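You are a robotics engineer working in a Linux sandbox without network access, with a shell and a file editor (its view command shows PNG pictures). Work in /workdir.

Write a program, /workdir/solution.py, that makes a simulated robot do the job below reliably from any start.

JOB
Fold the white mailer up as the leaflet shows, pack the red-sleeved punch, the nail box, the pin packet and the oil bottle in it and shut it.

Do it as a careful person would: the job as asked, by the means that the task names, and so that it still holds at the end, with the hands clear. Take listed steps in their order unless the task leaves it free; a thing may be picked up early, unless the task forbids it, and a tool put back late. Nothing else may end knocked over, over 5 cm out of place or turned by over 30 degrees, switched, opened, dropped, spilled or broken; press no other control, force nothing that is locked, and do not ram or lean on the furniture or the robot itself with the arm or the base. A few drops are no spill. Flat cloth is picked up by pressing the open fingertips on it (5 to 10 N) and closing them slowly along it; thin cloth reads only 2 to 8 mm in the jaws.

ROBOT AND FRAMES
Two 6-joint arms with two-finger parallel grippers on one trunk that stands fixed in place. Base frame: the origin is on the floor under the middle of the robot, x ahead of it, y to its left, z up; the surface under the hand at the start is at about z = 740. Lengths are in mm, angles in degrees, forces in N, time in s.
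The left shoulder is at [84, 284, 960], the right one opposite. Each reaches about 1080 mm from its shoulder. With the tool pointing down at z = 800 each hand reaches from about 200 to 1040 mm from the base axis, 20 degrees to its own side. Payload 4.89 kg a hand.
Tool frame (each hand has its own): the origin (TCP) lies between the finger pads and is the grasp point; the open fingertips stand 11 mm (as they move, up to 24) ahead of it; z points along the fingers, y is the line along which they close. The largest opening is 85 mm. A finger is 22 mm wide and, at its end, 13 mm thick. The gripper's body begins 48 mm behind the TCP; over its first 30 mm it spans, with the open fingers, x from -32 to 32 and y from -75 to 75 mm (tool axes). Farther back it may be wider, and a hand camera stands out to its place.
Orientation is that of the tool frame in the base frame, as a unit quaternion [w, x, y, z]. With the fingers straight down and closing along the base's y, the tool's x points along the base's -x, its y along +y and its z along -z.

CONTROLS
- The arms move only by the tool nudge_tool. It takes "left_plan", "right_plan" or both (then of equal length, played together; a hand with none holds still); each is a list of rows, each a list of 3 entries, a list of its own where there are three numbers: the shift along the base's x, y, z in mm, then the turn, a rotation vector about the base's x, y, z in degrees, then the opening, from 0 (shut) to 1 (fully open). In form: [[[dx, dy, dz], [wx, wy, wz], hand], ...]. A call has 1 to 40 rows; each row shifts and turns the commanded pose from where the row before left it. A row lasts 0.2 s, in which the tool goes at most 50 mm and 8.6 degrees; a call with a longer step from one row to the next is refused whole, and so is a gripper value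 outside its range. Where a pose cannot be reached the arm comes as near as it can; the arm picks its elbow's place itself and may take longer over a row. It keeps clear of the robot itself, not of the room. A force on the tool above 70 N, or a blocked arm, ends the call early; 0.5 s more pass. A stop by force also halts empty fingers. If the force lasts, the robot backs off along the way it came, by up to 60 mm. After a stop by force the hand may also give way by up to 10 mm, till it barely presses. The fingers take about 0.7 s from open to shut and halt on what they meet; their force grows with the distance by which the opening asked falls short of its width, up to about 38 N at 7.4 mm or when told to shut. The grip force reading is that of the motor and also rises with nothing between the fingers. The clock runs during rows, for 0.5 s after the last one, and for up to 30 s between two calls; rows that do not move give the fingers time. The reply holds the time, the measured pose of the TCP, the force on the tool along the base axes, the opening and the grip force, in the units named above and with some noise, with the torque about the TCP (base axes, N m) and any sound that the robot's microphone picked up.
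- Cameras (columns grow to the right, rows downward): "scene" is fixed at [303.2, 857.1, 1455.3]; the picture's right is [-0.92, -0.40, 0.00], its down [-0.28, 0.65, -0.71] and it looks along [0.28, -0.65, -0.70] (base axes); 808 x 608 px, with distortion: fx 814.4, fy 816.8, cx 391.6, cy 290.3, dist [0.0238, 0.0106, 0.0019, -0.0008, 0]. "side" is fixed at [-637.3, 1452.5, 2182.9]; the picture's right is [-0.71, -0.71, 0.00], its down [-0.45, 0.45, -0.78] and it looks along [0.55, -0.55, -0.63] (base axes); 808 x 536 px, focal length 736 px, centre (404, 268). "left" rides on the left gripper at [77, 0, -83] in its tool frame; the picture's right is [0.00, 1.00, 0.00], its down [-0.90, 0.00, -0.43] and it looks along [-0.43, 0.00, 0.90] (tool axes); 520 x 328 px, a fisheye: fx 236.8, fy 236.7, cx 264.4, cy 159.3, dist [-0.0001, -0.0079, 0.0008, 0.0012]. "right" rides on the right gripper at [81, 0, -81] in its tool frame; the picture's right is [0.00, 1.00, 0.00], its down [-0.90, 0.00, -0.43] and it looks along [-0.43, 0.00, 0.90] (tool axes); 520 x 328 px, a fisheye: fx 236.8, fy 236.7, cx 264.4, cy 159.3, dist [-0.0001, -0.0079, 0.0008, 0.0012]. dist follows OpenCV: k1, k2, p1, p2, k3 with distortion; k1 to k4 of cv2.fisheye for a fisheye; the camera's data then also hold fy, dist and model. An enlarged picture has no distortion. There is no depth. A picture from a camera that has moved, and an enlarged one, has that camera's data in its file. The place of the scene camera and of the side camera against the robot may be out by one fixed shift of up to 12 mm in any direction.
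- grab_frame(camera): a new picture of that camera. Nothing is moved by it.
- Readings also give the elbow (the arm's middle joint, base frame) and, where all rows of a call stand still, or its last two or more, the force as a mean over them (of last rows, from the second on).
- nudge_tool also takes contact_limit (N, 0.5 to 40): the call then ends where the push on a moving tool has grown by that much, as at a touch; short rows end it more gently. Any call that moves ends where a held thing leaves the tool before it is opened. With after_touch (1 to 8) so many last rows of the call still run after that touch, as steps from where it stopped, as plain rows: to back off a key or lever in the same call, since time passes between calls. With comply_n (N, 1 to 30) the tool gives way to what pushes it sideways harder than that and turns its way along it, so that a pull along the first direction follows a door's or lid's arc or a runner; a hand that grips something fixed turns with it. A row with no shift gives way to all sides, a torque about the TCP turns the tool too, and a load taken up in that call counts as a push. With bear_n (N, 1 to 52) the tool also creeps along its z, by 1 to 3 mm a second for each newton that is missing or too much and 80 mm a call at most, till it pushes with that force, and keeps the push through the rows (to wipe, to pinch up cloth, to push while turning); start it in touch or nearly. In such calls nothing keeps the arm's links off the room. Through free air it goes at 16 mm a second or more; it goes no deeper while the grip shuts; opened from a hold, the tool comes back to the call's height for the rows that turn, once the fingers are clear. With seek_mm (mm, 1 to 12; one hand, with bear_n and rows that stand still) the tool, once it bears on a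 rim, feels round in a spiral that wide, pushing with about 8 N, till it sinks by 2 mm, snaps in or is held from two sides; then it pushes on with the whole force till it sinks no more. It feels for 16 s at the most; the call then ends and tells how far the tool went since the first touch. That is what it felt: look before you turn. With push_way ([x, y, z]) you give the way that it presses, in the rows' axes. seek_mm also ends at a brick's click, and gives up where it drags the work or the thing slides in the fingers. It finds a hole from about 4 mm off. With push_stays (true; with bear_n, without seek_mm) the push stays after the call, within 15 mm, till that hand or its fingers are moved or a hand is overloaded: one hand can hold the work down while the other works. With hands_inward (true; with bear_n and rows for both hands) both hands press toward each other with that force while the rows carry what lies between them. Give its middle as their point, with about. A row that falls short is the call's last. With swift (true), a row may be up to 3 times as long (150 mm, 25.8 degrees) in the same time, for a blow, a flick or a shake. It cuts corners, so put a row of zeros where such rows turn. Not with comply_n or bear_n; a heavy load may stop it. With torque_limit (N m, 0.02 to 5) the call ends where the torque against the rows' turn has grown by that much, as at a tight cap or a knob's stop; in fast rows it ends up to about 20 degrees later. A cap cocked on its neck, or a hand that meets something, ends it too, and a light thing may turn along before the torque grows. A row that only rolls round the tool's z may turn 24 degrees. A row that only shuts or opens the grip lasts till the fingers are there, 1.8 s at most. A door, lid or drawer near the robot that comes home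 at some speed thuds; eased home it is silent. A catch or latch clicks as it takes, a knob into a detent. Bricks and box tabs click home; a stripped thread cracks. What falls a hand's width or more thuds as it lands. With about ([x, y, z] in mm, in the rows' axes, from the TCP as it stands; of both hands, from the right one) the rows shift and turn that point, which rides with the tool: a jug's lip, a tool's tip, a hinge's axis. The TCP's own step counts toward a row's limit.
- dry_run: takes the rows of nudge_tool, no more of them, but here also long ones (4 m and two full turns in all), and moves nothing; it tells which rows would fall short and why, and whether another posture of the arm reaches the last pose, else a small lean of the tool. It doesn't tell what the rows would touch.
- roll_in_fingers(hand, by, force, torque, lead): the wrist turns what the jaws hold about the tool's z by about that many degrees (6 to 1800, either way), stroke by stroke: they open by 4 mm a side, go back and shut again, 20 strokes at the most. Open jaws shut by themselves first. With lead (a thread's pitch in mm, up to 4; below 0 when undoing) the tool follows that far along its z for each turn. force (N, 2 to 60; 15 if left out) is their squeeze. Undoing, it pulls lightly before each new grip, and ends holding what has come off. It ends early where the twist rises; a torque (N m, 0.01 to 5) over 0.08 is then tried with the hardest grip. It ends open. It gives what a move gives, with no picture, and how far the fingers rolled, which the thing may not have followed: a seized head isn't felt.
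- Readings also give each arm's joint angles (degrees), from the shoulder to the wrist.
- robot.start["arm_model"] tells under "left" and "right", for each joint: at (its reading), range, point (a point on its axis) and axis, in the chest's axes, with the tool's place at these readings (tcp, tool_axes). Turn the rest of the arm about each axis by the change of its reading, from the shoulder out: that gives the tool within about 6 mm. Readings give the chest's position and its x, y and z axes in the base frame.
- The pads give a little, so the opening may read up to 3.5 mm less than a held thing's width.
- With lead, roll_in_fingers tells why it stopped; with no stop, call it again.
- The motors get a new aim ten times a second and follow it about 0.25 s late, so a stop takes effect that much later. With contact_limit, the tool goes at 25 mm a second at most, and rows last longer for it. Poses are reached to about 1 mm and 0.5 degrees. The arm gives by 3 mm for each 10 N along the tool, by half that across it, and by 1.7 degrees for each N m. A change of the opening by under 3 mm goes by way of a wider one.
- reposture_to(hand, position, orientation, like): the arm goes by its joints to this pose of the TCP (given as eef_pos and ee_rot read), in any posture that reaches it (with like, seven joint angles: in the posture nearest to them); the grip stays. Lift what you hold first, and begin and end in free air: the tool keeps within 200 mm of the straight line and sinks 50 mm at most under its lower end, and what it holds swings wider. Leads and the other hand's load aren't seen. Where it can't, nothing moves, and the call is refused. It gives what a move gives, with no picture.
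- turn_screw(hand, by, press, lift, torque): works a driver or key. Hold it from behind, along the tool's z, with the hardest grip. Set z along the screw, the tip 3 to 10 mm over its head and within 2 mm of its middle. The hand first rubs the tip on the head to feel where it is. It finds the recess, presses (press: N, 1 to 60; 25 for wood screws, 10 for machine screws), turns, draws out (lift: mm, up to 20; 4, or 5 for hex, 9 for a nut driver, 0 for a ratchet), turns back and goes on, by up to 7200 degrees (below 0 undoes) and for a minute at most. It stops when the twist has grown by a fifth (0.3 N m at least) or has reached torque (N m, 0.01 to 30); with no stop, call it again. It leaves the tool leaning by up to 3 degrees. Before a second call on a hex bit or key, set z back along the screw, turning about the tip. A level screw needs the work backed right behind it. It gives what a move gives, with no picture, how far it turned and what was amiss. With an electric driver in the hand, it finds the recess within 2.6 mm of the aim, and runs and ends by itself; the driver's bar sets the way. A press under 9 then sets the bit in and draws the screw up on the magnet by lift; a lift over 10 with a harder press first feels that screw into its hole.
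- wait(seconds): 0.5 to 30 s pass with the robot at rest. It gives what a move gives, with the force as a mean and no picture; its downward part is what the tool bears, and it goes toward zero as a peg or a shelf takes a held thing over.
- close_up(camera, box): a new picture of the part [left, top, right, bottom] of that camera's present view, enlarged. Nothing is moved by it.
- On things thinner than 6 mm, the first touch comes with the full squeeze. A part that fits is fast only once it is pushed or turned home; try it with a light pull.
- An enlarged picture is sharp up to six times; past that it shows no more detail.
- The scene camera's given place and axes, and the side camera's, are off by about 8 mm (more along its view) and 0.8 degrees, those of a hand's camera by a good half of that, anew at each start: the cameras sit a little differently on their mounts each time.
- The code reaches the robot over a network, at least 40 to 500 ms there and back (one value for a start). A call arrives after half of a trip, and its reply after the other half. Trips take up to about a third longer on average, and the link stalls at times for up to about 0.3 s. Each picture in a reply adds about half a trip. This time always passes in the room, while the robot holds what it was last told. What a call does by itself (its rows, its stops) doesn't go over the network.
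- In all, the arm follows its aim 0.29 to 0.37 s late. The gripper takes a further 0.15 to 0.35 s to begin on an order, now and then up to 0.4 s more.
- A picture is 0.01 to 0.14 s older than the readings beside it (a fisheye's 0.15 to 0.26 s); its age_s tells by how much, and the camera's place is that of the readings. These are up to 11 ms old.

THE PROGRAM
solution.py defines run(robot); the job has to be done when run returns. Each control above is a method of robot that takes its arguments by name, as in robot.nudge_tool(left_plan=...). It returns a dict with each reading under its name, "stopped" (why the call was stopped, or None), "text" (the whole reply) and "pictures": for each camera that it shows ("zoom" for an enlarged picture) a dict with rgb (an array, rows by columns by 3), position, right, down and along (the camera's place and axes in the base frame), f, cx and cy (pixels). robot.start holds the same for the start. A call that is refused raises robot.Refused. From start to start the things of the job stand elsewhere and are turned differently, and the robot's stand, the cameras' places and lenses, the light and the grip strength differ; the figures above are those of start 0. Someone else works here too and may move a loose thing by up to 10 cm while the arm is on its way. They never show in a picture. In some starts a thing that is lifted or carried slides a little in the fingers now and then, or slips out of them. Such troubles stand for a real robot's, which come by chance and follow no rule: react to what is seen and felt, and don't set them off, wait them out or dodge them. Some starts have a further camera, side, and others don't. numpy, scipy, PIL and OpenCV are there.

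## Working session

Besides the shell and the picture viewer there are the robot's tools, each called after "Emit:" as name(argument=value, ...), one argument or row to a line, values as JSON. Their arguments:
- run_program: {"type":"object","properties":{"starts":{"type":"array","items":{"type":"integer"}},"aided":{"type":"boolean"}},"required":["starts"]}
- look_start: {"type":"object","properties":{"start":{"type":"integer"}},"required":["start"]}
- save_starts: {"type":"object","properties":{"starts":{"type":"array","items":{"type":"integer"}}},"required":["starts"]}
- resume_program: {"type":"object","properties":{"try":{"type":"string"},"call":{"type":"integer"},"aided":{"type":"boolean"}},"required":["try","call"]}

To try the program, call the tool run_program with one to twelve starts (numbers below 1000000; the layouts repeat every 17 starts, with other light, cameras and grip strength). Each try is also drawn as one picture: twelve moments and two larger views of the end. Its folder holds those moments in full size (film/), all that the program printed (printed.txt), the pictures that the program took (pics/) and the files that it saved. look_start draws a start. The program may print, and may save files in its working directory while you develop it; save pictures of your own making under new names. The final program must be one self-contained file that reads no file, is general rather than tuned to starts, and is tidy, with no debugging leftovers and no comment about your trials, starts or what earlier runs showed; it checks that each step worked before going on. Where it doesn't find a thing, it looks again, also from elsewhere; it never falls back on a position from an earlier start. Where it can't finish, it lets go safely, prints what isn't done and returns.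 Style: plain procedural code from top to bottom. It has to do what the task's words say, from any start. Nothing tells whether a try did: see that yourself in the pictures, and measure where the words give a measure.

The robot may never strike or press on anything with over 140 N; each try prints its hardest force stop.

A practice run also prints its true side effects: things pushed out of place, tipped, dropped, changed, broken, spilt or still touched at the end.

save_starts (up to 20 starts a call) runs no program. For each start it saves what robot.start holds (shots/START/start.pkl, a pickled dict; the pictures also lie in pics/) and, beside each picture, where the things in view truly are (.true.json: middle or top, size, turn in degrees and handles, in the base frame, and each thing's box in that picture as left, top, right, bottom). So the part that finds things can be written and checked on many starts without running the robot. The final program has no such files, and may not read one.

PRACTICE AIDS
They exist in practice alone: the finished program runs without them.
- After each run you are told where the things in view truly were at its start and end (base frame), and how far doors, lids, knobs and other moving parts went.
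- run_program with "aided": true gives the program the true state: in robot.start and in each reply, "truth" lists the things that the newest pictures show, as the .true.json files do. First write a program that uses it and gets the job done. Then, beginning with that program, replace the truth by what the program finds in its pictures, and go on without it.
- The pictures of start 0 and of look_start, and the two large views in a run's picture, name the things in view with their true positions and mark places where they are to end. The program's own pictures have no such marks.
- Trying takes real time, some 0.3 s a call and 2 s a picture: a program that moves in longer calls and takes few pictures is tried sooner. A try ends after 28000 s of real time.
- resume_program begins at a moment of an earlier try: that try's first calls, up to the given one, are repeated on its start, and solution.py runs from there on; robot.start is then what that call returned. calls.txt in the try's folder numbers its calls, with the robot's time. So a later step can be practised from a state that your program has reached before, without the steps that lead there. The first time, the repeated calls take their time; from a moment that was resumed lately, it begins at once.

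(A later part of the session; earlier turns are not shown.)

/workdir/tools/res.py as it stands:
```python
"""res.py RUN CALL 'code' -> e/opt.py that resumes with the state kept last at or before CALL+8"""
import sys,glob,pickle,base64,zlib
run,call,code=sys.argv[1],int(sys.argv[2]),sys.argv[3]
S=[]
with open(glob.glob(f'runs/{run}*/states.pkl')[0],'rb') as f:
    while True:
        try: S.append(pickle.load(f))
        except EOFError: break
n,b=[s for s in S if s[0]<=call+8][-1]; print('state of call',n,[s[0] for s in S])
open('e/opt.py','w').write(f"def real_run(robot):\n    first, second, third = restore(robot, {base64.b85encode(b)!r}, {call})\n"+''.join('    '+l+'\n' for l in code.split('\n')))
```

```bash
cd /workdir && cat src/h_plan.py src/dev.py; cat tools/res.py; cat e/opt.py
```

```text
# ---------------------------------------------------------------- room on the table

CELL = 5
CELLS = grid(np.arange(100, 1200, CELL), np.arange(-850, 950, CELL), [TABLE]).reshape(220, -1, 3)
LEVELS = np.array([8, 24, 42, 60, *range(80, 301, 20), 900], np.float32)


def cells(points):
    index = np.rint((points[..., :2] - CELLS[0, 0, :2]) / CELL).astype(np.int32)
    return np.clip(index[..., 0], 0, CELLS.shape[0] - 1), np.clip(index[..., 1], 0, CELLS.shape[1] - 1)


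def distance_from(mask):
    return cv2.distanceTransform((mask == 0).astype(np.uint8), cv2.DIST_L2, 5).clip(0, 400) * CELL


def raised(heights, points, height):
    """A height map with a block of this height standing over the points."""
    block = np.zeros_like(heights)
    cv2.fillConvexPoly(block, cv2.convexHull(np.stack(cells(points)[::-1], -1)), float(height))
    return np.maximum(heights, block)


def footprint(name, thing):
    """Points over a thing's footprint; the punch's takes in its shaft and its rest."""
    length, across, ahead = (176, 54, 27) if name == 'punch' else (*thing.size[:2], 0)
    if name == 'oil bottle':
        length, ahead = 72, 10
    local = grid(np.linspace(-length / 2, length / 2, 5) + ahead, (-across / 2, across / 2))
    return thing.centre + local @ np.stack([thing.way, np.cross(UP, thing.way)])


def with_things(heights, without=None):
    for name, thing in now.things.items():
        if name != without:
            heights = raised(heights, footprint(name, thing), thing.size[2] + 6 * (name == 'punch'))
    return heights


def with_mailer(heights, box):
    points, _, owners, _ = pose_mailer(box)
    for name in PANELS:
        heights = raised(heights, points[owners == name], max(CARD, points[owners == name, 2].max() - TABLE))
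    return heights


def map_table(views):
    """Whatever is not wood, mailer or thing is an obstacle; white ones rise backward like the leaflet.

    Behind the table stands a wall.
    """
    def count(masks):
        return sum(lookup(mask, project(view, CELLS)).astype(int) for view, mask in zip(views, masks))

    def solid(mask, size):
        return cv2.morphologyEx(mask.astype(np.uint8), cv2.MORPH_OPEN, np.ones((size, size), np.uint8)) > 0

    def largest(mask):
        _, labels, stats, _ = cv2.connectedComponentsWithStats(mask.astype(np.uint8))
        return labels == 1 + np.argmax([*stats[1:, cv2.CC_STAT_AREA], 0])

    wood, shown = count([view.wood for view in views]), count([view.lit for view in views])
    white, empty = count([view.card for view in views]) > 0.55 * shown, np.zeros(wood.shape, np.float32)
    bare, blank = wood > 0.55 * shown, with_mailer(empty, now.box) > 0
    now.inland = distance_from(raised(empty, CELLS[largest(solid(bare | blank, 5)) & solid(bare, 3)], 1) == 0)
    known = distance_from(with_mailer(with_things(empty), now.box)) < 12
    taken = solid(np.maximum.accumulate(now.inland > 15, 0) & (wood == 0) & ~known, 3)
    depth = np.cumsum(taken, 0)
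    depth -= np.maximum.accumulate(depth * ~taken, 0)
    least = np.where(distance_from(white) < 25, 20, 85)
    now.fixed = (np.clip(1.5 * CELL * depth, least, 280) * taken).astype(np.float32)
    now.fixed[np.flatnonzero(now.inland.any(1))[-1] + 1:] = LEVELS[-1]


def field_of(heights):
    """For each level, how far each cell is from what stands that high."""
    return np.stack([distance_from(heights > low) for low in [0, *LEVELS[:-1]]], -1)


def obstacles(without=None):
    return field_of(with_mailer(with_things(now.fixed, without), now.box))


def gap(field, points):
    return np.hypot(field[cells(points)], np.maximum(points[..., 2:].astype(np.float32) - TABLE - LEVELS, 0)).min(-1)


def hand_balls(hand, place, axes, opening):
    """The middles and radii of balls that cover the hand and the wrist, and the arm's strain."""
    opening = np.asarray(opening, float)
    half, reach = opening / 2, finger_reach(opening)
    parts = [(0, s * y, z, r) for s in (1, -1) for y, z, r in ((half + 5, reach - 10, 11), (half + 16, reach - 50, 16), (56, -72, 23))]
    parts += [(0, 0, -75, 34), (0, 0, -140, 45), (78, 0, -88, 28)]
    local = np.stack([np.stack(np.broadcast_arrays(*part, opening), -1) for part in parts], -2)
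    strain, _, wrist = posture(hand, place, axes)
    middles = place[..., None, :] + local[..., :3] @ np.swapaxes(axes, -1, -2)
    return np.concatenate([middles, wrist], -2), np.array([part[3] for part in parts] + [58] * 3), strain


def pose_cost(hand, field, place, axes, opening, margin=20):
    """How far the hand comes within the margin of an obstacle, or the arm is past its easy range."""
    middles, radii, strain = hand_balls(hand, place, axes, opening)
    return np.maximum((margin + radii - gap(field, middles)).max(-1), strain)


def path_cost(costs):
    return costs.max(-1) + 3 * costs.mean(-1)


def rehearse(steps, place, folds):
    """The poses of each hand and the mailer's points in these steps at this place. Nothing moves."""
    kept = dict(now.aim), now.box, now.origin, now.axes
    set_frame(place, -90)
    now.box = SimpleNamespace(origin=now.origin, axes=now.axes, folds=dict(folds))
    now.rehearsal, points = {hand: [] for hand in HANDS}, []
    go_to(beside_mailer())
    now.rehearsal = {hand: [] for hand in HANDS}
    for step, arguments, _ in steps:
        points.append(pose_mailer(now.box)[0][::3])
        step(*arguments)
        go_to(beside_mailer())
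    result = SimpleNamespace(hands={hand: [np.array(part) for part in zip(*poses[::2])] for hand, poses in now.rehearsal.items()},
                             mailer=np.unique(np.vstack(points), axis=0), box=now.box)
    (now.aim, now.box, now.origin, now.axes), now.rehearsal = kept, None
    return result


def choose_place(steps, folds, wish):
    """The place nearest to the wished one at which these steps keep clear of what must not be moved."""
    trial = rehearse(steps, wish, folds)
    field = field_of(raised(now.fixed, footprint('punch', now.things['punch']), 38))

    def cost(shift):
        floor = trial.box.origin + shift + grid((-60, 60), (-110, 110), [0])
        return (sum(path_cost(pose_cost(hand, field, place + shift, axes, opening, 25))
                    for hand, (place, axes, opening) in trial.hands.items())
                + path_cost(np.maximum(25 - gap(field, trial.mailer + shift), 0))
                + 3 * max(0, 15 - now.inland[cells(floor)].min()) + np.linalg.norm(shift * (2, 1, 0)) / 40)

    best = np.zeros(3)
    for step, count in ((30, 8), (10, 2)):
        best = min(best + step * grid(range(-2, 3), range(-count, count + 1), [0]), key=cost)
    return wish + best[:2]


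def clear_the_way(trials):
    """Move aside each small thing that lies where the work will go on, or where it would be hard to pick up."""
    busy = np.zeros(now.fixed.shape, np.uint8)
    for trial in trials:
        balls = [hand_balls(hand, *poses)[:2] for hand, poses in trial.hands.items()] + [(trial.mailer, 8)]
        for middles, radii in balls:
            radii = np.broadcast_to(radii, middles.shape[:-1])
            low = middles[..., 2] - radii < TABLE + 36
            for x, y, radius in zip(*cells(middles[low]), radii[low]):
                cv2.circle(busy, (int(y), int(x)), int(np.ceil(radius / CELL)), 1, -1)
    room = distance_from(busy)
    for name in sorted(list(THINGS)[1:], key=lambda name: -now.things[name].centre[1]):
        for _ in range(3):
            thing, here = now.things[name], obstacles(without=name)
            later = field_of(with_mailer(with_things(now.fixed, name), trials[-1].box))
            others = np.array([other.centre for other in now.things.values() if other is not thing])

            def cost(centres, way, spare):
                points = footprint(name, SimpleNamespace(centre=centres[:, None], way=way, size=thing.size))
                tips = centres * (1, 1, 0) + (TABLE + 8) * UP
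                grips = [pose_cost('left', later, *tip_at(tips, leaning(18, s * way), thing.size[1] + 24)[:3], spare) for s in (1, -1)]
                return np.maximum(spare - room[cells(points)].min(-1), 0) + np.minimum(*grips), points

            if cost(thing.centre[None], thing.way, 8)[0][0] < 1:
                break
            centres, options = grid(range(400, 820, 15), range(0, 720, 15), [thing.centre[2]]), []
            for way in map(flat, range(0, 180, 30)):
                costs, points = cost(centres, way, 30)
                apart = np.linalg.norm(centres[:, None] - others, axis=-1).min(-1)
                costs += (np.maximum(25 - here[cells(points)][..., 0].min(-1), 0) + np.maximum(100 - apart, 0)
                          + 3 * np.maximum(25 - now.inland[cells(points)].min(-1), 0)
                          + np.linalg.norm(centres - thing.centre, axis=-1) / 100)
                options.append((costs.min(), centres[costs.argmin()], way))
            if attempt(shift_thing, name, *min(options, key=lambda option: option[0])[1:]):
                break
        else:
            raise Trouble(f'the {name} could not be moved aside')


def move_blank(routes, height):
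    """Carry the blank at this height along the cheapest route, with the hand and the slots that suit it best.

    A route is an extra cost and the poses (x, y, yaw) that the blank passes through.
    """
    field, options, grips = field_of(with_things(now.fixed)), [], {}
    blank = pose_mailer(SimpleNamespace(origin=0.6 * height * UP, axes=np.eye(3), folds={}))[0][::8]
    for side in (1, -1):
        work_on(side)
        grip, axes, _, _ = at_slots(height)
        grips[side] = now.axes.T @ (grip - now.origin), now.axes.T @ axes
    for extra, poses in routes:
        poses = np.array([(*now.origin[:2], heading(now.axes[:, 0])), *poses])
        path = np.vstack([np.linspace(a, b, int(np.linalg.norm((b - a) / (25, 25, 6))) + 2) for a, b in zip(poses, poses[1:])])
        turns = spin(np.outer(np.radians(path[:, 2]), UP))
        origins = path * (1, 1, 0) + TABLE * UP
        extra += path_cost(np.maximum(30 - gap(field, origins[:, None] + blank @ turns.swapaxes(1, 2)), 0).max(-1)) + len(path) / 10
        options += [(extra + 2 * path_cost(pose_cost(hand, field, origins + turns @ grip, turns @ axes, 36)), hand, side, path)
                    for hand in HANDS for side, (grip, axes) in grips.items()]
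    _, hand, side, path = min(options, key=lambda option: option[0])
    park(HANDS[hand == 'left'])
    work_on(side)
    pinch_slots(hand)
    way = [at_slots(height, rows=6)]
    for x, y, yaw in path:
        set_frame((x, y), yaw)
        way.append(at_slots(height))
    move({hand: way + [stay(2), at_slots(min(12, height), rows=6), at_slots(5, rows=2)]}, step=25, swing=6.5)
    let_go(hand, 48, 60)


def slide_blank_off():
    move_blank([(0, [(*(now.origin + 110 * flat(way))[:2], heading(now.axes[:, 0]))]) for way in range(0, 360, 15)], 9)


def bring_blank(place):
    """Bring the blank to its place with the front wall toward the robot; if it lies far out, in two goes."""
    yaw = heading(now.axes[:, 0])
    turned = yaw + wrap(-90 - yaw)
    routes = [(0, [(*via, yaw), (*via, goal), (*place, goal)])
              for via in [now.origin[:2], place, *grid(range(420, 701, 70), range(-200, 151, 70))]
              for goal in (turned - 360, turned, turned + 360) if abs(goal - yaw) < 330]
    move_blank(routes + [(60, [(*via, yaw)]) for via in grid((560, 620), (-100, -30, 40))], 75)




# DEV
import zlib, base64, pickle, builtins, sys, time, traceback, copy
DEV = SimpleNamespace(T={}, n=0, data=[], scene=None, t=0, truth=False, extra=False, shots=True, stop=None, probe=())
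TN = {'front': 'front wall', 'back': 'back wall', 'lid': 'lid', 'tuck': 'tuck flap'}
for _s in ('left ', 'right '):
    TN.update({_s + a: _s + b for a, b in (('front ear', 'front ear'), ('back ear', 'back ear'), ('wing', 'lid wing'), ('outer', 'outer wall'), ('top', 'wall top'), ('inner', 'inner wall'))})
ab = lambda n: ''.join(w[0] for w in n.split()) if ' ' in n else n[:2]
def log(*a):
    with open('log.txt', 'a') as f: f.write(f'{DEV.n} {DEV.t:.0f}s ' + ' '.join(str(x) for x in a) + '\n')
def print(*a): log('PRINT', *a); builtins.print(*a)
def fm(v, d=0): return ','.join(f'{x:.{d}f}' for x in v)
def probe(s, pt):
    if DEV.scene is None: DEV.scene = s.r.grab_frame(camera='scene')['pictures']['scene']
    c = DEV.scene; d = now.origin + now.axes @ pt[:3] - c['position']; z = d @ c['along']; t = DEV.t
    x, y, w = c['cx'] + c['f'] * (d @ c['right']) / z, c['cy'] + c['f'] * (d @ c['down']) / z, c['f'] * pt[3] / z
    s.note(dict(s.r.close_up(camera='scene', box=[int(b) for b in (x - w, y - .75 * w, x + w, y + .75 * w)]), t=t))
class Proxy:
    def __init__(s, r): s.r = r; s.start = r.start; s.Refused = r.Refused; s.note(r.start)
    def note(s, r):
        DEV.t = r.get('t', DEV.t)
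        for t in r.get('truth') or []: DEV.T[t['name'].replace('white mailer ', '').replace('red-sleeved ', '')] = dict(t, t=DEV.t)
    def __getattr__(s, k):
        def call(**kw):
            r = getattr(s.r, k)(**kw); DEV.n += 1; s.note(r)
            if k == 'nudge_tool':
                for pt in DEV.probe: probe(s, pt)
                f = sys._getframe(); names = []
                while f: names.append(f'{f.f_code.co_name}:{f.f_lineno}'); f = f.f_back
                at_ = '<'.join(n for n in names[2:5] if not n.startswith(('<', 'dev_')))
                extra = [l[:150] for l in r['text'].split('\n') if not re.match(r"(t:|(left|right)(_| joints allow)|chest|stops so far|stopped|hardest press|$)", l)]
                if r['stopped'] or extra: log('   *', at_, str(r['stopped'] or '')[11:80], *extra)
                with open('trace.txt', 'a') as f:
                    o = f'{DEV.n} {at_}'
                    for h in HANDS:
                        w, x, y, z = r[h + '_ee_rot']; R = Rotation.from_quat([x, y, z, w]).as_matrix(); B, O = getattr(now, 'axes', np.eye(3)), getattr(now, 'origin', 0)
                        o += f" |{h[0].upper() if h + '_plan' in kw else h[0]} {fm(B.T @ (r[h + '_eef_pos'] + R[:, 2] * finger_reach(min(85, r[h + '_width'])) - O))} w{r[h + '_width']} F{fm(B.T @ r[h + '_contact_force'])}"
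                    m = DEV.T.get('white mailer')
                    if m: o += f" M{fm(B.T @ (m['centre'] - O * np.ones(3)))} y{m['yaw']:.0f} t{m['tilt']} " + ' '.join(f"{ab(n)}{DEV.T[t]['now']:.0f}" for n, t in TN.items() if t in DEV.T and DEV.T[t]['t'] == DEV.t and abs(DEV.T[t]['now']) > 2)
                    f.write(o + '\n')
            return r
        return call
def scene_shot(half=230):
    if not DEV.shots: return
    if DEV.scene is None: DEV.scene = now.robot.grab_frame(camera='scene')['pictures']['scene']
    c = DEV.scene; d = getattr(now, 'origin', vec(600, 0, 740)) + 60 * UP - c['position']; z = d @ c['along']
    x, y, w = c['cx'] + c['f'] * (d @ c['right']) / z, c['cy'] + c['f'] * (d @ c['down']) / z, c['f'] * half / z; H, W = c['rgb'].shape[:2]
    try: now.robot.close_up(camera='scene', box=[int(b) for b in (max(0, x - w), max(0, y - .75 * w), min(W, x + w), min(H, y + .75 * w))])
< truncated lines 279-385 >
...cZ6UR%oz0)Rkj;>#01rtMMFizvH3^q$y$E1T=ssXtfe0FLq3fO8y{&y?5JmHq;N5Zv+QjUU7IsOd$NT_1W6?Vy#-b?o$+lIk45G5#8Gj>Gbq^4eNy5C8;H6JMVAF>Q~UUPRgTq4&fdtjy8N+%wQ4OODS09OJJ6=Qu2%DX*<Ae*r)U?)dV?k70Y%^dicx550%>a7Nd$n{OST131QC1I}?+K2u&>-39?bAT{yji67JUsOd$NT_1W+Y@|95Bx`e27FoyV0FLq3fO8y{&y?5JR(}CN2=4gu#*blp)bt|Ct`EJ3Hd>trlC?Q1%dO*c0LS=iz&Q@fXUc19yFmaDNKJfs;>WZ-YI+f6*N5H{(>a6>W^kRPZtM6Qz%l+BaE`<BnewVSZuS=dgy4#=G4W&A9yPs)vVBVLiRnGKhcmcN(k|=x96+zX2A$)ue5Sm%b{PZ!fz-s8Cw@%Zqox;8c75nQF`Yv=lEHP7c3a2i0FLq3fO8y{&y-g+@F9NzKnSk*8WTT;?NQT<D6J3so|xW)8?~~xPSRfM_#8m5zXqM-uzaSxw)zYLfIw>E%M(AQ?NQT<D7!xNo|w)d)G_E?85@Jvb)Tzq0LS=iz&Q@fXUZGcJ^&z?40u}JWZxG%zd8oJ+cgGllAEyf@uJU^RObMuT~CD|=)6Z&*k}2rh2@Wu9{0O6>ifqzZq&GH71EB;JWB70=^R2GgWl^JgKl)&bYqHDUH93U1DJL_6@g~>6KXB(vuYKTH|-eBq4b`Zy{@K?LGO2sLGL%neLlj{$18oNq&f#M?RqK%rgI)gL2YBdAuTL_lytA6mNU*iN!E||ctPbz+oPi@?HJ9Y^q!c`A=EKwXPu<^Rgd<QyWNDP*Aq+b_qy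)0GY2s3dMW~@a~?-QZDYic7M4Fsx>r%l8E2m)>&JV%pmH>$-$+7f$7l|v_r&aVHP0`fSSM*w)ua97ZZ~1+^~93<z5Pr{b)HGubyWmR=RA&r+J=)JWm}xj^HbDv#@Q#y`tcqws2t7cH<D1=F`8HD96}v~cGgK+UiD}{x!X-xdOfk^em~7M2QckADgvf+9!EiKW04^(EPs@AucDSS&OS-jkN0>%<!DB~k%ZEY(VWVjL#XpWoOP0P40^di?sgNFUQaB!-rLWVRObMuT}Oq$bk5@_sBJ7aq=n^=lI~U1a>m&w$@=jgFQ^>N=r@v3+A*3}>GKgf2JNhqq+`(C2D#f!Sb9CN<bFTjH3u;5Iw}IDa~?-QZKK<e7M4Fsx>r%l8E2m)>&JV%pmH>$-$+7f$7oJv&mq)#AkI2TyRC{x`^nvI!qV%BCD(iVnUY-@nO9T<Oy@j~g4)I|Lt0q=DCu5BEoYp4lB^%^@q)_HjD8~tr5&Srl|CP_+_g@UjzRA>$lY$j((8#O_xp1);>|_zXVW>4qoB62+mIHPKT5h+QOg-;pCs$Yd%U1>G^5{0LTSfnPG!#_)OjGzI!QVPz1JXjy9rCLCzf3A?Pp3dP(Ow7XVW>4qoB62*N_&LKT5h+QOg-;pCs$Yd%U1>G^5{0LTSfnUZu}RtaPoDq+`(g4RW`eu=ILj$^Cv&2I{6r{%ktuaTL@x_8Zc|@<&PcDr!07?2}~uc#juUj%M^5Nhs|Y&8h4;ggOtzStm)ypbr}4ZZ~1+^~93vz5Pr{2I{9U{%ktuaTL@x4jR(J@<&PcDr!07?2}~uc#juUj%M^5Nhs|Y&8zhJh;G+9Nje7oph50-6P8|2EV<v8Gf+20@@LaIkE5Wr@t`3sEPs@AucDSS&OS-jkN0>%<!DB~k%ZEY(VWVjL#XpWoOP0P4EkY%-0dbTy`ETdy|<q!$w2)S#-B~+JdT3e#>0lRu>4Wdy^31SIQt}7Ki=a7m7^K`MiNRpM)R!gu62@h40^;Mce@EouP2t=@0VwwUW(+;rgI)gL2YBikQSCdO1f83%Nb{%B<sg}yr6P4qu)qEX~$@eWzPd~)=8RH^=Lo2+f7({J+b6^pNVy!i{#Iya~?-QZDZ7s7M4Fsx>r%l8E2m)>&JV%pmH>$-$+7f$7r6l>%=-q_89augWT;VEWMssa=*{Qy3a-OXVW>4qoB6oq(|8n=kxp&wVZMGNwR*t#|tV)Gy07rly;2fSoS;+XPu<^6_56lyWNDP*A+{y_nBDtxj_DGI_Gf|)Ha;-DBI$Eo}Z$YGtNFq){pmiLFH&lzmbH}j?tXUStrRJgP!lNnsyVCUQaB!-)Cao=K}e&>72(=P}^|Qqil=wdA@BeVmagNlVtsPj~7&qX7n40^gU_EXx`<llXOnSqy1FVZbH)Qi6!^@OsxA{Ab&QU^Ee7>8%}zZZE-%&x2;7iXPkYKtRL_3g38g1ej^d39iusyvrdvdulgK+)wG+C^m<~+{XP@xJ{QQJP3Jt0g4%|Y9%Wmc&+~0-5z858pCs$Yd%U1>G^5{0r0+>PM)R)fI!QVPZQm#KQBAuENv|iC-0w57?z5u;U^?e<6x24H^eEfne4cMxi&)M$`y^RE-s1(8qZ$21B1$_(b1r9{Bzs=<B7fDin~?N+V#)nJ6YD-ZDguUc9!EiK!%2^_EzalpwzY`mjI&RY_2WHWP&t~>ZzR(9q#dJqS9P5v9fP*-6Z)v8-Grpq6HD&*nOR#@RRB!qJdT3ehLav;Tb$4HZEF$B8E2m)>&JV%pmH>$-$+Dh$7s&wtdnHVt1kPirrm_3*Aq+b_i5Kh(frwT&f_SkZ8+&sw#E58-?kR9oN@L^vVOeB3o1u5`i(^Tp0r~$@6z!EXRZFr{Z-R$LelGrrJDC?*GIwp*>uk1D5z~X=~1@D`8?mY7O|Xh_DQmSyvGYFM>G13M3i=n=3LG?N%p+z<^HN^HzDcu#FG1c+VxR1e>R=-I0|YTPI{DWaX!zttwk(noPCn4AMf#k%F&E|Bayx*?HDbBoVEI|^jA&02}!RfmTKOoT^9xOXVW>4qoB6oq(|8n=kt8qTEue3*(b^R@g6Uz9L?xA5>eVQS^ynitAC}xYT8XmdOfk^exG(-6wRMa=RA&r+J=)JWm}xj^KEMp%Nb{%B<sg}yr6P4qu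)rR?@2pGi=gTlw0)n@M>XvxB)y(ks(GJwT@=ipP3Jt0g4%|Y9%Wmc&+~0-5z858pCs$Yd%U1>G^5{0L}|xp0d#z={%(KOw40FhdSc1_KJB_Fnm?P)c^n0`4JSRywm6^X+twnMGtNFq){pmiLFH&hzmZ7alXi?2McXSL?WdY{6Ovv}EY-YEyB-SW&!%%8M?r1FNsqEE&gc2IwTR`6vrm%s<2_zbIhxULB%-uqv>>wQRd4rKO}hz6uP2t=@6)b_qWQDwoX1g6+i=pOY>V@GzHKdHIpge;Wc_%L7gUaB^c#uvJ!!{iQM9Y#(SCBbo3QkHVyWhR+VxN{e>R=-I0|YTPI{DWaX!yaQOg-;pCs$Yd%U1>G^5{0L}|xpL1fRX-sP{Fb`z3bPb|6Lr(F+4^JmjJkE5Wr;iN~|7U%PP+gikO#@Q#y`tcqws2t7cHxlW4(vHyrNj=(6?sgNFUQaC5yw5;A6v>}W=RA&r+J=)JWm}xj^HbDv#@Q#y`tcqws2t7cHxg0WF^X#2O-On@vE+WA_IIsO5lFCo1f@sW7U%PP+gglv+|2f7I$lsYn$d40()XktqbRYq8PrbGE~l@GK-zVT5JL5+2&7%d2q9FDia^?Rj1WTgs0gH8#|R-5U-$fAYQ@6(d-_-PO<J{aTmSp}OI<JTn%Xs^v+dUYu35YKm-m-CCv;AdH>KOlr*Gc7ZSAXHzO!S?w|md~!Rs#Sc=TPj-16_w-PNHV(DiDc{W>SzX7BmN%Rc*WUpl(z-UG`PzUM!>9)E0cY312}c+KCfSbX!2$&1!M{@8(cp4<EM%U^Ntfq@6Uao_OA-?aE6=dE~b!Hl;o{^{<{8E<S`abW(dPkYJJqmM1Ni#p|+jq9)8tcC5HylUm@Yx}z<_f6frdgc0+oBHpT<CUj>;#spUdDgey-qC-Xl%#Lc`gK?LcdgWfZ#?VKPn`Mn|5#i}nB22P_qJ0ezvI5A{>RUMd!Ujs<(f?!H}q7Kp3}MI&A(jn*VRv(vuWMhuAX)~L;D&zWF^z5u6^K^wqECuvn!djbgn%2zy6zVzxP7tgJxFpY+biuZ8iO=o37k^>2IH`mSI*UedCs%HO>b-a`8FS&b|J!>IclIWa!!0?R@^hw|(hjubMbev;Vpc8;<XP<extBzc$_Rwd&WOy?)I#W50;qBs%`4dW@6pJf81Sn`MTb#q~9&Ui!@sob>St)nd%FlilCqtDEmSdUUh1`*b_~#Fv;d=W81u>2gvld%M3w&B3>9>6_ZqC5Nswhbi4#HmvTl|2uW{nhiah*7TcO^V4rT>owEX?&$c(doTOpDX)0%fc?RTDy_M1($<wX2JHLd|JL`aKRo!G#W%0Je`xXAM-Egk272v%r(U;i^EK<7*7L2|o1eY?=84tsGkNp6o7VJqUfS8-*}hA@{MG9=_pIEodQCO+Cuf{}+TL%z&#Bq1>v}e<*}QqpW=)>kH*wv?{kMOxQkF?w^RBq!ipxg@`=8D>IkeP$wIr3=>6^Y`<+}ClPH68ne<6FP&+h23Usr6ayl$(8_UA+PYa3bYy)3f#`*P(=J-z!)t6$nSz4E2HzS{Zv&KGyi-__ss^-A*Wcl~C=zLT%3Cf_F;2g=hY)P9ed-Rm~AcS|c=(-Y~NY`dlM4L-W1^4b;tO^#|Ujy`nY-Z#JV@J;{ocZ>bL$z?bG-#NEEd~C7vO)ly@yYrM2-{i`#96odVj*xG%(LNzPJ?qzmev@Z@{?c#XbX&(izVy+bfBD_rk-y0e|MtKuU-td~b70P{D_$`3g2#Nn$#<Umm%Famc+&B6^0Lka?r-u>|9j@XYu~-2_M1$s`6d#1-RoDb*0wpOBoiwonOg~|YO88nG+>t?ICuL_CwE7L+}*XgclB?%;Qs^Ec}W5',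 160)
    def beyond(u, z, opening=0, lean=0, rows=1):
        return at((u, 0, z), leaning(lean, (1, 0, 0), (0, -1, 0)), opening, y=opening / 2 + 13, rows=rows)
    def on_inner_wall(angle):
        radius = np.interp(angle, (20, 80), (33, 24))
        return beyond(105 - radius * sin(angle) + 3 * cos(angle), 64 + radius * cos(angle) + 2 * sin(angle), 38)
    look_at_mailer()
    holder, folder = work_on(1)
    hold_left_wall(holder)
    move({folder: over(folder, beyond(235, 45, 0, 25), 200)})
    DEV.probe = [vec(140, 0, 75, 110)]
    for w in [beyond(200, 52, 0, 25, 2), beyond(185, 66, 0, 18, 2), beyond(172, 73, 0, 12, 2), beyond(160, 80, 0, 6, 2), beyond(145, 86, 19, 3, 3), beyond(130, 92, 38, rows=3), beyond(110, 96, 38, rows=3)] + [on_inner_wall(a) for a in range(15, 91, 15)]:
        move({folder: [w]})
    
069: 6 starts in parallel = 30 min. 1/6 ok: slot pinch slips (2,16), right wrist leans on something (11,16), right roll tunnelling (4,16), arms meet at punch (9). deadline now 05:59
069: room WALL ~10 mm behind table back edge (x=926 in layout 16); front-wall lay-down needs hand pitch ~4 deg (pinch pops out)
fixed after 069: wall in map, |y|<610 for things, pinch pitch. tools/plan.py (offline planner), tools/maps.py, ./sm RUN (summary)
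```

```bash
cd /workdir && cat src/c_see.py; ls runs | tail -30; nproc; free -g
```

```text
# ---------------------------------------------------------------- pictures

def prepare(hand, picture):
    """A hand camera's picture with its colours taken relative to the table's wood."""
    rgb = picture['rgb'].astype(np.float32) + 3
    warmth = np.log(rgb[..., 0] / rgb[..., 2])
    warm = (warmth > 0.3) & (warmth < 0.9) & (rgb[..., 0] > 50)
    if warm.sum() > 8000 or hand not in now.wood:
        now.wood[hand] = np.median(rgb[warm], 0)
    rgb /= now.wood[hand]
    r, g, b = np.moveaxis(np.log(cv2.GaussianBlur(rgb, (0, 0), 0.7)), -1, 0)
    cool, green = b - r, g - (r + b) / 2
    return SimpleNamespace(
        hand=hand, lens=picture, slip=np.zeros(6), tint=rgb[..., 2] - rgb[..., 0],
        lit=np.maximum(r, b) > -0.7,
        wood=(abs(cool) < 0.17) & (abs(green) < 0.1) & (r > -0.9),
        card=(cool > 0.24) & (cool < 0.6) & (abs(green) < 0.09) & (b > -0.1),
        white=(cool > 0.24) & (cool < 0.6) & (abs(green) < 0.09) & (b > 0.4),
        red=(cool < -0.4) & (green < -0.35),
        yellow=(cool < -0.35) & (green > 0.12) & (r > -0.3),
        blue=(cool > 0.66) & (b > 0.1) & (green > -0.1),
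        green=(green > 0.2) & (cool > -0.1) & (cool < 0.8) & (g > -1.2))


def camera(view):
    """The camera's place and axes, corrected for how it sits on its mount."""
    lens = view.lens
    axes = np.stack([lens['right'], lens['down'], lens['along']], 1)
    error = now.mount[view.hand] + view.slip
    return lens['position'] + axes @ error[:3], axes @ spin(error[3:])


def bend(lens, angle):
    k, square = lens['dist'], angle * angle
    return angle * (1 + square * (k[0] + square * (k[1] + square * (k[2] + square * k[3]))))


def project(view, points):
    place, axes = camera(view)
    lens, d = view.lens, (points - place) @ axes
    r = np.hypot(d[..., 0], d[..., 1]) + 1e-9
    scale = bend(lens, np.minimum(np.arctan2(r, d[..., 2]), 1.5)) / r
    return d[..., :2] * scale[..., None] * (lens['f'], lens['fy']) + (lens['cx'], lens['cy'])


def back_project(view, pixels, z):
    """Where the rays through these pixels meet the level z."""
    place, axes = camera(view)
    lens = view.lens
    d = (pixels - (lens['cx'], lens['cy'])) / (lens['f'], lens['fy'])
    r = np.linalg.norm(d, axis=1, keepdims=True) + 1e-9
    angle = 2 * r - bend(lens, r)
    rays = np.hstack([d / r * np.sin(angle), np.cos(angle)]) @ axes.T
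    return place + rays * (z - place[2]) / np.minimum(rays[:, 2:], -0.05)


def lookup(image, pixels):
    """The image's values at the nearest pixels; zero outside it."""
    x, y = np.moveaxis(np.rint(pixels).astype(int), -1, 0)
    inside = (x >= 0) & (x < image.shape[1]) & (y >= 0) & (y < image.shape[0])
    return image[np.where(inside, y, 0), np.where(inside, x, 0)] * inside


# ---------------------------------------------------------------- the mailer's model

def cut_panels():
    """Each panel of the flat blank: its parent, a point on its crease, its way out and its outline."""
    def across(half):
        return half + [(-u, v) for u, v in half[::-1]]

    def along(half):
        return half + [(u, -v) for u, v in half[::-1]]

    corner = [(72 + 20 * cos(a), 268 + 20 * sin(a)) for a in range(0, 91, 30)]
    ear = [(104.8, 61), (158.8, 61), (158.8, 101), (135, 115.3), (104.8, 117.2)]
    wing = [(96.8, 122), (112, 126.3), (125.3, 137), (140.6, 156.8), (148, 170), (148, 209), (96.8, 227.5)]
    inner = [(175.9, 56), (233.4, 53), (233.4, 42), (235.4, 40), (235.4, 20), (233.4, 18)]
    panels = {
        'floor': (None, (0, 0), 0, across([(108.3, -59), (108.3, 59)])),
        'front': ('floor', (0, -59), -90, across([(5, -110), (10.5, -119.2), (104.8, -119.2), (104.8, -59)])),
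        'back': ('floor', (0, 59), 90, across([(104.8, 59), (104.8, 120)])),
        'lid': ('back', (0, 120), 90, across([(96.8, 120), (96.8, 235)])),
        'tuck': ('lid', (0, 235), 90, across([(92, 235)] + corner))}
    for s, name in ((1, 'right '), (-1, 'left ')):
        for part, parent, u, outline in (
                ('front ear', 'front', 104.8, [(u, -v) for u, v in ear]),
                ('back ear', 'back', 104.8, ear),
                ('wing', 'lid', 96.8, wing),
                ('outer', 'floor', 108.3, along([(108.3, 60.3), (169.1, 60.3)])),
                ('top', name + 'outer', 169.1, along([(169.1, 58), (175.9, 58)])),
                ('inner', name + 'top', 175.9, along(inner))):
            panels[name + part] = (parent, (s * u, 0), 90 - 90 * s, [(s * a, b) for a, b in outline])
    return panels


PANELS = cut_panels()


def rim(outline):
    """Points along an outline, on both faces of the card, with the outline's direction there."""
    points, ways = [], []
    for a, b in zip(np.array(outline, float), np.roll(outline, -1, 0)):
        count = int(np.ceil(np.linalg.norm(b - a) / 7))
        points += [a + (b - a) * i / count for i in range(count)]
        ways += [unit(b - a) * (i > 0) for i in range(count)]
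    return (np.vstack([np.c_[points, np.full(len(points), z)] for z in (0, CARD)]),
            np.vstack([np.c_[ways, np.zeros(len(ways))]] * 2))


RIMS = {name: rim(panel[3]) for name, panel in PANELS.items()}


def pose_mailer(box):
    """The rim points of the folded mailer in the base frame, and each crease's place, axis and panels."""
    frames, creases, points, ways, owners = {None: (box.axes, box.origin)}, {}, [], [], []
    for name, (parent, at, way, _) in PANELS.items():
        axes, origin = frames[parent]
        at, axis = vec(*at, CARD / 2), flat(way - 90)
        fold = turn(axis, box.folds.get(name, 0))
        frames[name] = axes @ fold, origin + axes @ (at - fold @ at)
        creases[name] = origin + axes @ at, axes @ axis, []
        above = name
        while above:
            creases[above][2].append(name)
            above = PANELS[above][0]
        points.append(RIMS[name][0] @ frames[name][0].T + frames[name][1])
        ways.append(RIMS[name][1] @ frames[name][0].T)
        owners += [name] * len(points[-1])
    return np.vstack(points), np.vstack(ways), np.array(owners), creases


def silhouette(view, points, owners, zoom=1):
    mask = np.zeros(np.multiply(view.wood.shape, zoom), np.uint8)
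    pixels = np.rint(((project(view, points) + 0.5) * zoom - 0.5) * 16).astype(np.int32)
    for name in PANELS:
        for face in np.split(pixels[owners == name], 2):
            cv2.fillPoly(mask, [face], 1, shift=4)
    return cv2.morphologyEx(mask, cv2.MORPH_CLOSE, np.ones((4 * zoom + 1,) * 2, np.uint8))


def outline_in(view, points, ways, owners):
    """The rim points on the mailer's outline in this view: their numbers, pixels, outward normals,
    and how far the outline shifts outward for each mm that they move."""
    mask = silhouette(view, points, owners, 3)
    pixels = project(view, points)
    along = project(view, points + ways) - pixels
    normals = unit(along[:, ::-1] * (1, -1) + 1e-9)
    ahead, behind = (lookup(mask, (pixels + d * normals) * 3 + 1) for d in (0.8, -0.8))
    normals *= np.where(ahead, -1, 1)[:, None]
    keep = np.flatnonzero((ahead != behind) & (np.linalg.norm(along, axis=1) > 0.1))
    pixels, normals = pixels[keep], normals[keep]
    gains = np.stack([((project(view, points[keep] + e) - pixels) * normals).sum(1) for e in np.eye(3)], 1)
    return keep, pixels, normals, gains


def edge_offsets(view, pixels, normals, span):
    """How far along each normal the card gives way to wood, and whether it does so within the span."""
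    steps = np.arange(-span - 3, span + 3.1, 0.5)
    line = (pixels[:, None] + steps[:, None] * normals[:, None]).astype(np.float32)
    tint = cv2.remap(view.tint, line[..., 0], line[..., 1], cv2.INTER_LINEAR)
    drop = cv2.GaussianBlur(tint[:, :-4] - tint[:, 4:], (7, 1), 1.2)[:, 3:-3]
    valid = lookup(view.card, line[:, 1:-11]) & lookup(view.wood, line[:, 11:-1])
    best = np.argmax(drop[:, 1:-1] * valid * np.exp(-(steps[6:-6] / span) ** 2 / 4), 1)
    before, at, after = (drop[np.arange(len(best)), best + i] for i in range(3))
    offsets = steps[6:-6][best] + np.clip((before - after) / np.minimum(before - 2 * at + after, -1e-6) / 4, -0.5, 0.5)
    return offsets, valid[np.arange(len(best)), best] & (at > 0.08)


def search_mailer(views, box, reach, swing, step):
    """Move the model to where, within this reach and swing, its outline best parts card from wood."""
    points, ways, owners, _ = pose_mailer(box)
    shifts = grid(np.arange(-reach, reach + 1, step), np.arange(-reach, reach + 1, step), [0])
    yaws = np.arange(-swing, swing + 0.1, step / 3)
    scores = np.zeros((len(yaws), len(shifts)))
    for view in views:
        keep, _, _, gains = outline_in(view, points, ways, owners)
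        few = slice(None, None, len(keep) // 70 + 1)
        edge, out = points[keep[few]] - box.origin, unit(gains[few] * (1, 1, 0)) * step
        for i, yaw in enumerate(yaws):
            inner, outer = (project(view, (edge + d) @ turn(UP, yaw).T + box.origin + shifts[:, None])
                            for d in (-out, out))
            card, wood = lookup(view.card, inner), lookup(view.wood, outer)
            scores[i] += (card & wood).sum(1) - lookup(view.wood, inner).sum(1)
    i, j = np.unravel_index(scores.argmax(), scores.shape)
    box.origin, box.axes = box.origin + shifts[j], turn(UP, yaws[i]) @ box.axes


def search_folds(views, box, names):
    """Turn each of these creases, and the next one with it, to where the model covers the most white and the least wood."""
    worths = [view.white * 1.2 - view.wood * 0.8 - 0.2 for view in views]
    expected = {name: box.folds.setdefault(name, 0) for name in names}

    def score(folds):
        points, _, owners, _ = pose_mailer(SimpleNamespace(origin=box.origin, axes=box.axes, folds=folds))
        return (sum((silhouette(view, points, owners) * worth).sum() for view, worth in zip(views, worths))
                - sum(abs(folds[name] - expected[name]) for name in names))

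    for name in names:
        options = [{**box.folds, name: angle, child: next_angle} for child in names if PANELS[child][0] == name
                   for angle, next_angle in grid(range(0, 91, 15), range(0, 91, 15))]
        box.folds = max([box.folds] + options, key=score)
    for name in names * 2:
        box.folds = max([box.folds] + [{**box.folds, name: angle} for angle in range(0, 100, 8)], key=score)


def fit_mailer(views, box, loose, rise=0.5, learn=False):
    """Fit the model's pose and its loose creases (name: how unsure) to its outline in the views.

    rise tells how far its floor may be off the table. With learn, the cameras' mounts are fitted too.
    Returns the share of the outline that is seen where it should be, and how unsure the pose stays.
    """
    first, count = dict(box.folds), 6 + len(loose)
    mount = [3, 3, 3, 0.005, 0.005, 0.005]
    unsure = np.concatenate([[50, 50, rise, rise / 130, rise / 130, 0.5], np.radians(list(loose.values())),
                             np.multiply(mount * 2, 1 if learn else 1e-4)]
                            + [np.multiply(mount, 0.25 if now.calibrated or learn else 1)] * len(views))
    for span in (10, 8, 6, 4, 3, 2, 2, 2):
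        points, ways, owners, creases = pose_mailer(box)
        state = np.concatenate([[0, 0, box.origin[2] - TABLE, -box.axes[1, 2], box.axes[0, 2], 0],
                                [np.radians(box.folds.get(n, 0) - first.get(n, 0)) for n in loose]]
                               + [now.mount[hand] * learn for hand in HANDS] + [view.slip for view in views])
        matrix, pull, hits, shown = np.diag(unsure ** -2.0), -state / unsure ** 2, 0, 1
        for k, view in enumerate(views):
            keep, pixels, normals, gains = outline_in(view, points, ways, owners)
            if not len(keep):
                continue
            offsets, found = edge_offsets(view, pixels, normals, span)
            at, (place, axes) = points[keep], camera(view)
            slopes = np.zeros((len(keep), len(unsure)))
            slopes[:, :6] = np.c_[gains, np.cross(at - box.origin, gains)]
            for j, name in enumerate(loose):
                pivot, axis, moved = creases[name]
                slopes[:, 6 + j] = np.cross(at - pivot, gains) @ axis * np.isin(owners[keep], moved)
            for block in (HANDS.index(view.hand), 2 + k):
                slopes[:, count + 6 * block:][:, :6] = -np.c_[gains @ axes, np.cross(at - place, gains) @ axes]
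            weights = found / (1 + (offsets / (span / 4)) ** 2) / (span / 2.5) ** 2
            matrix += slopes.T @ (slopes * weights[:, None])
            pull += slopes.T @ (offsets * weights)
            hits += (found & (abs(offsets) < 1.2)).sum()
            inner, outer = pixels - 3 * normals, pixels + 3 * normals
            shown += (lookup(view.wood, inner) | lookup(view.card, inner) & lookup(view.wood, outer) | found).sum()
        change = np.linalg.solve(matrix, pull)
        box.origin, box.axes = box.origin + change[:3], spin(change[3:6]) @ box.axes
        for name, angle in zip(loose, np.degrees(change[6:count])):
            box.folds[name] = box.folds.get(name, 0) + angle
        for held, part in zip([now.mount[hand] for hand in HANDS] + [view.slip for view in views],
                              change[count:].reshape(-1, 6)):
            held += part
    spread = np.sqrt(np.diag(np.linalg.inv(matrix)))
    return hits / shown, max(spread[0], spread[1], spread[5] * 100)


# ---------------------------------------------------------------- the things to pack

THINGS = {
    'punch': ('red', (60, 32, 32)),
    'nail box': ('yellow', (70, 42, 22)),
    'pin packet': ('blue', (55, 36, 18)),
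    'oil bottle': ('white', (50, 31, 18))}


def blobs(mask, least):
    """The outlines of a mask's patches."""
    mask = cv2.morphologyEx(mask.astype(np.uint8), cv2.MORPH_CLOSE, np.ones((3, 3), np.uint8))
    outlines = cv2.findContours(mask, cv2.RETR_EXTERNAL, cv2.CHAIN_APPROX_NONE)[0]
    return [outline[:, 0].astype(float) for outline in outlines if len(outline) >= least]


def match_block(view, outline, size, level, rounded):
    """Fit a block of this size, lying on any face at this level, to an outline in the picture."""
    ways, yaws, best = np.arange(0, 180, 7.5), np.arange(180.0), None
    rays = np.stack([cos(ways), sin(ways)])
    for order in ((0, 1, 2), (0, 2, 1), (1, 2, 0))[:1 if rounded else 3]:
        length, width, height = (size[i] for i in order)
        points = back_project(view, outline, TABLE + level + height / 2)
        low, high = (points[:, :2] @ rays).min(0), (points[:, :2] @ rays).max(0)
        sight = points.mean(0) - camera(view)[0]
        ends, sides = length * abs(cos(ways - yaws[:, None])), width * abs(sin(ways - yaws[:, None]))
        slant = abs(sight[:2] @ rays / sight[2]) * height
        misses = high - low - ends - (np.hypot(sides, slant) if rounded else sides + slant)
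        misfits = np.hypot(misses.std(1), 0.4 * misses.mean(1)) + 1.5 * (height > size[2])
        if best is None or misfits.min() < best.misfit:
            centre = vec(*np.linalg.lstsq(rays.T, (low + high) / 2, rcond=None)[0], points[0, 2])
            best = SimpleNamespace(centre=centre, way=flat(yaws[misfits.argmin()]), misfit=misfits.min(),
                                   size=(length, width, height), distance=np.linalg.norm(sight))
    return best


def spot_thing(name, views, near=None):
    """The best match for a thing on the table in these views, or None. Its way points to the shaft or the nozzle."""
    colour, size = THINGS[name]
    found = []
    for view in views:
        mask, nozzles = getattr(view, colour), None
        if name == 'oil bottle':
            points, _, owners, _ = pose_mailer(now.box)
            mask = mask & (cv2.dilate(silhouette(view, points, owners), np.ones((5, 5), np.uint8)) == 0)
            nozzles = [back_project(view, outline, TABLE + 9).mean(0) for outline in blobs(view.green, 3)]
        for outline in blobs(mask, 16):
            thing = match_block(view, outline, size, 6 * (name == 'punch'), name == 'punch')
            if name == 'punch':
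                ends = [lookup(view.wood, project(view, thing.centre + np.outer(s * np.arange(45, 95, 3), thing.way)))
                        for s in (1, -1)]
                thing.way *= 1 if ends[0].sum() < ends[1].sum() else -1
            if nozzles is not None:
                own = [n - thing.centre for n in nozzles if np.linalg.norm(n - thing.centre) < 48]
                if not own:
                    continue
                thing.way *= 1 if own[0] @ thing.way > 0 else -1
            x, y, _ = thing.centre
            if thing.misfit < 6 and (x > 320 and abs(y) < 610 if near is None else np.linalg.norm(thing.centre - near) < 160):
                found.append(thing)
    for thing in found:
        thing.witnesses = sum(np.linalg.norm(other.centre - thing.centre) < 9 for other in found)
    return min((thing for thing in found if near is not None or thing.witnesses > 1), default=None,
               key=lambda thing: thing.misfit + thing.distance / 150 - thing.witnesses)


051_start12
052_start12
053_start12
054_start7
055_start7
056_start12
057_start12
058_start10
059_start10
060_start10
061_start10
062_start10
063_start10
064_start1
064_start15
064_start7
065_start1
065_start15
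065_start8
066_start15
067_start0
068_start3
068_start5
069_start11
069_start16
069_start2
069_start4
069_start6
069_start9
070_start4
2
               total        used        free      shared  buff/cache   available
Mem:               3           0           3           0           0           3
Swap:              0           0           0
```

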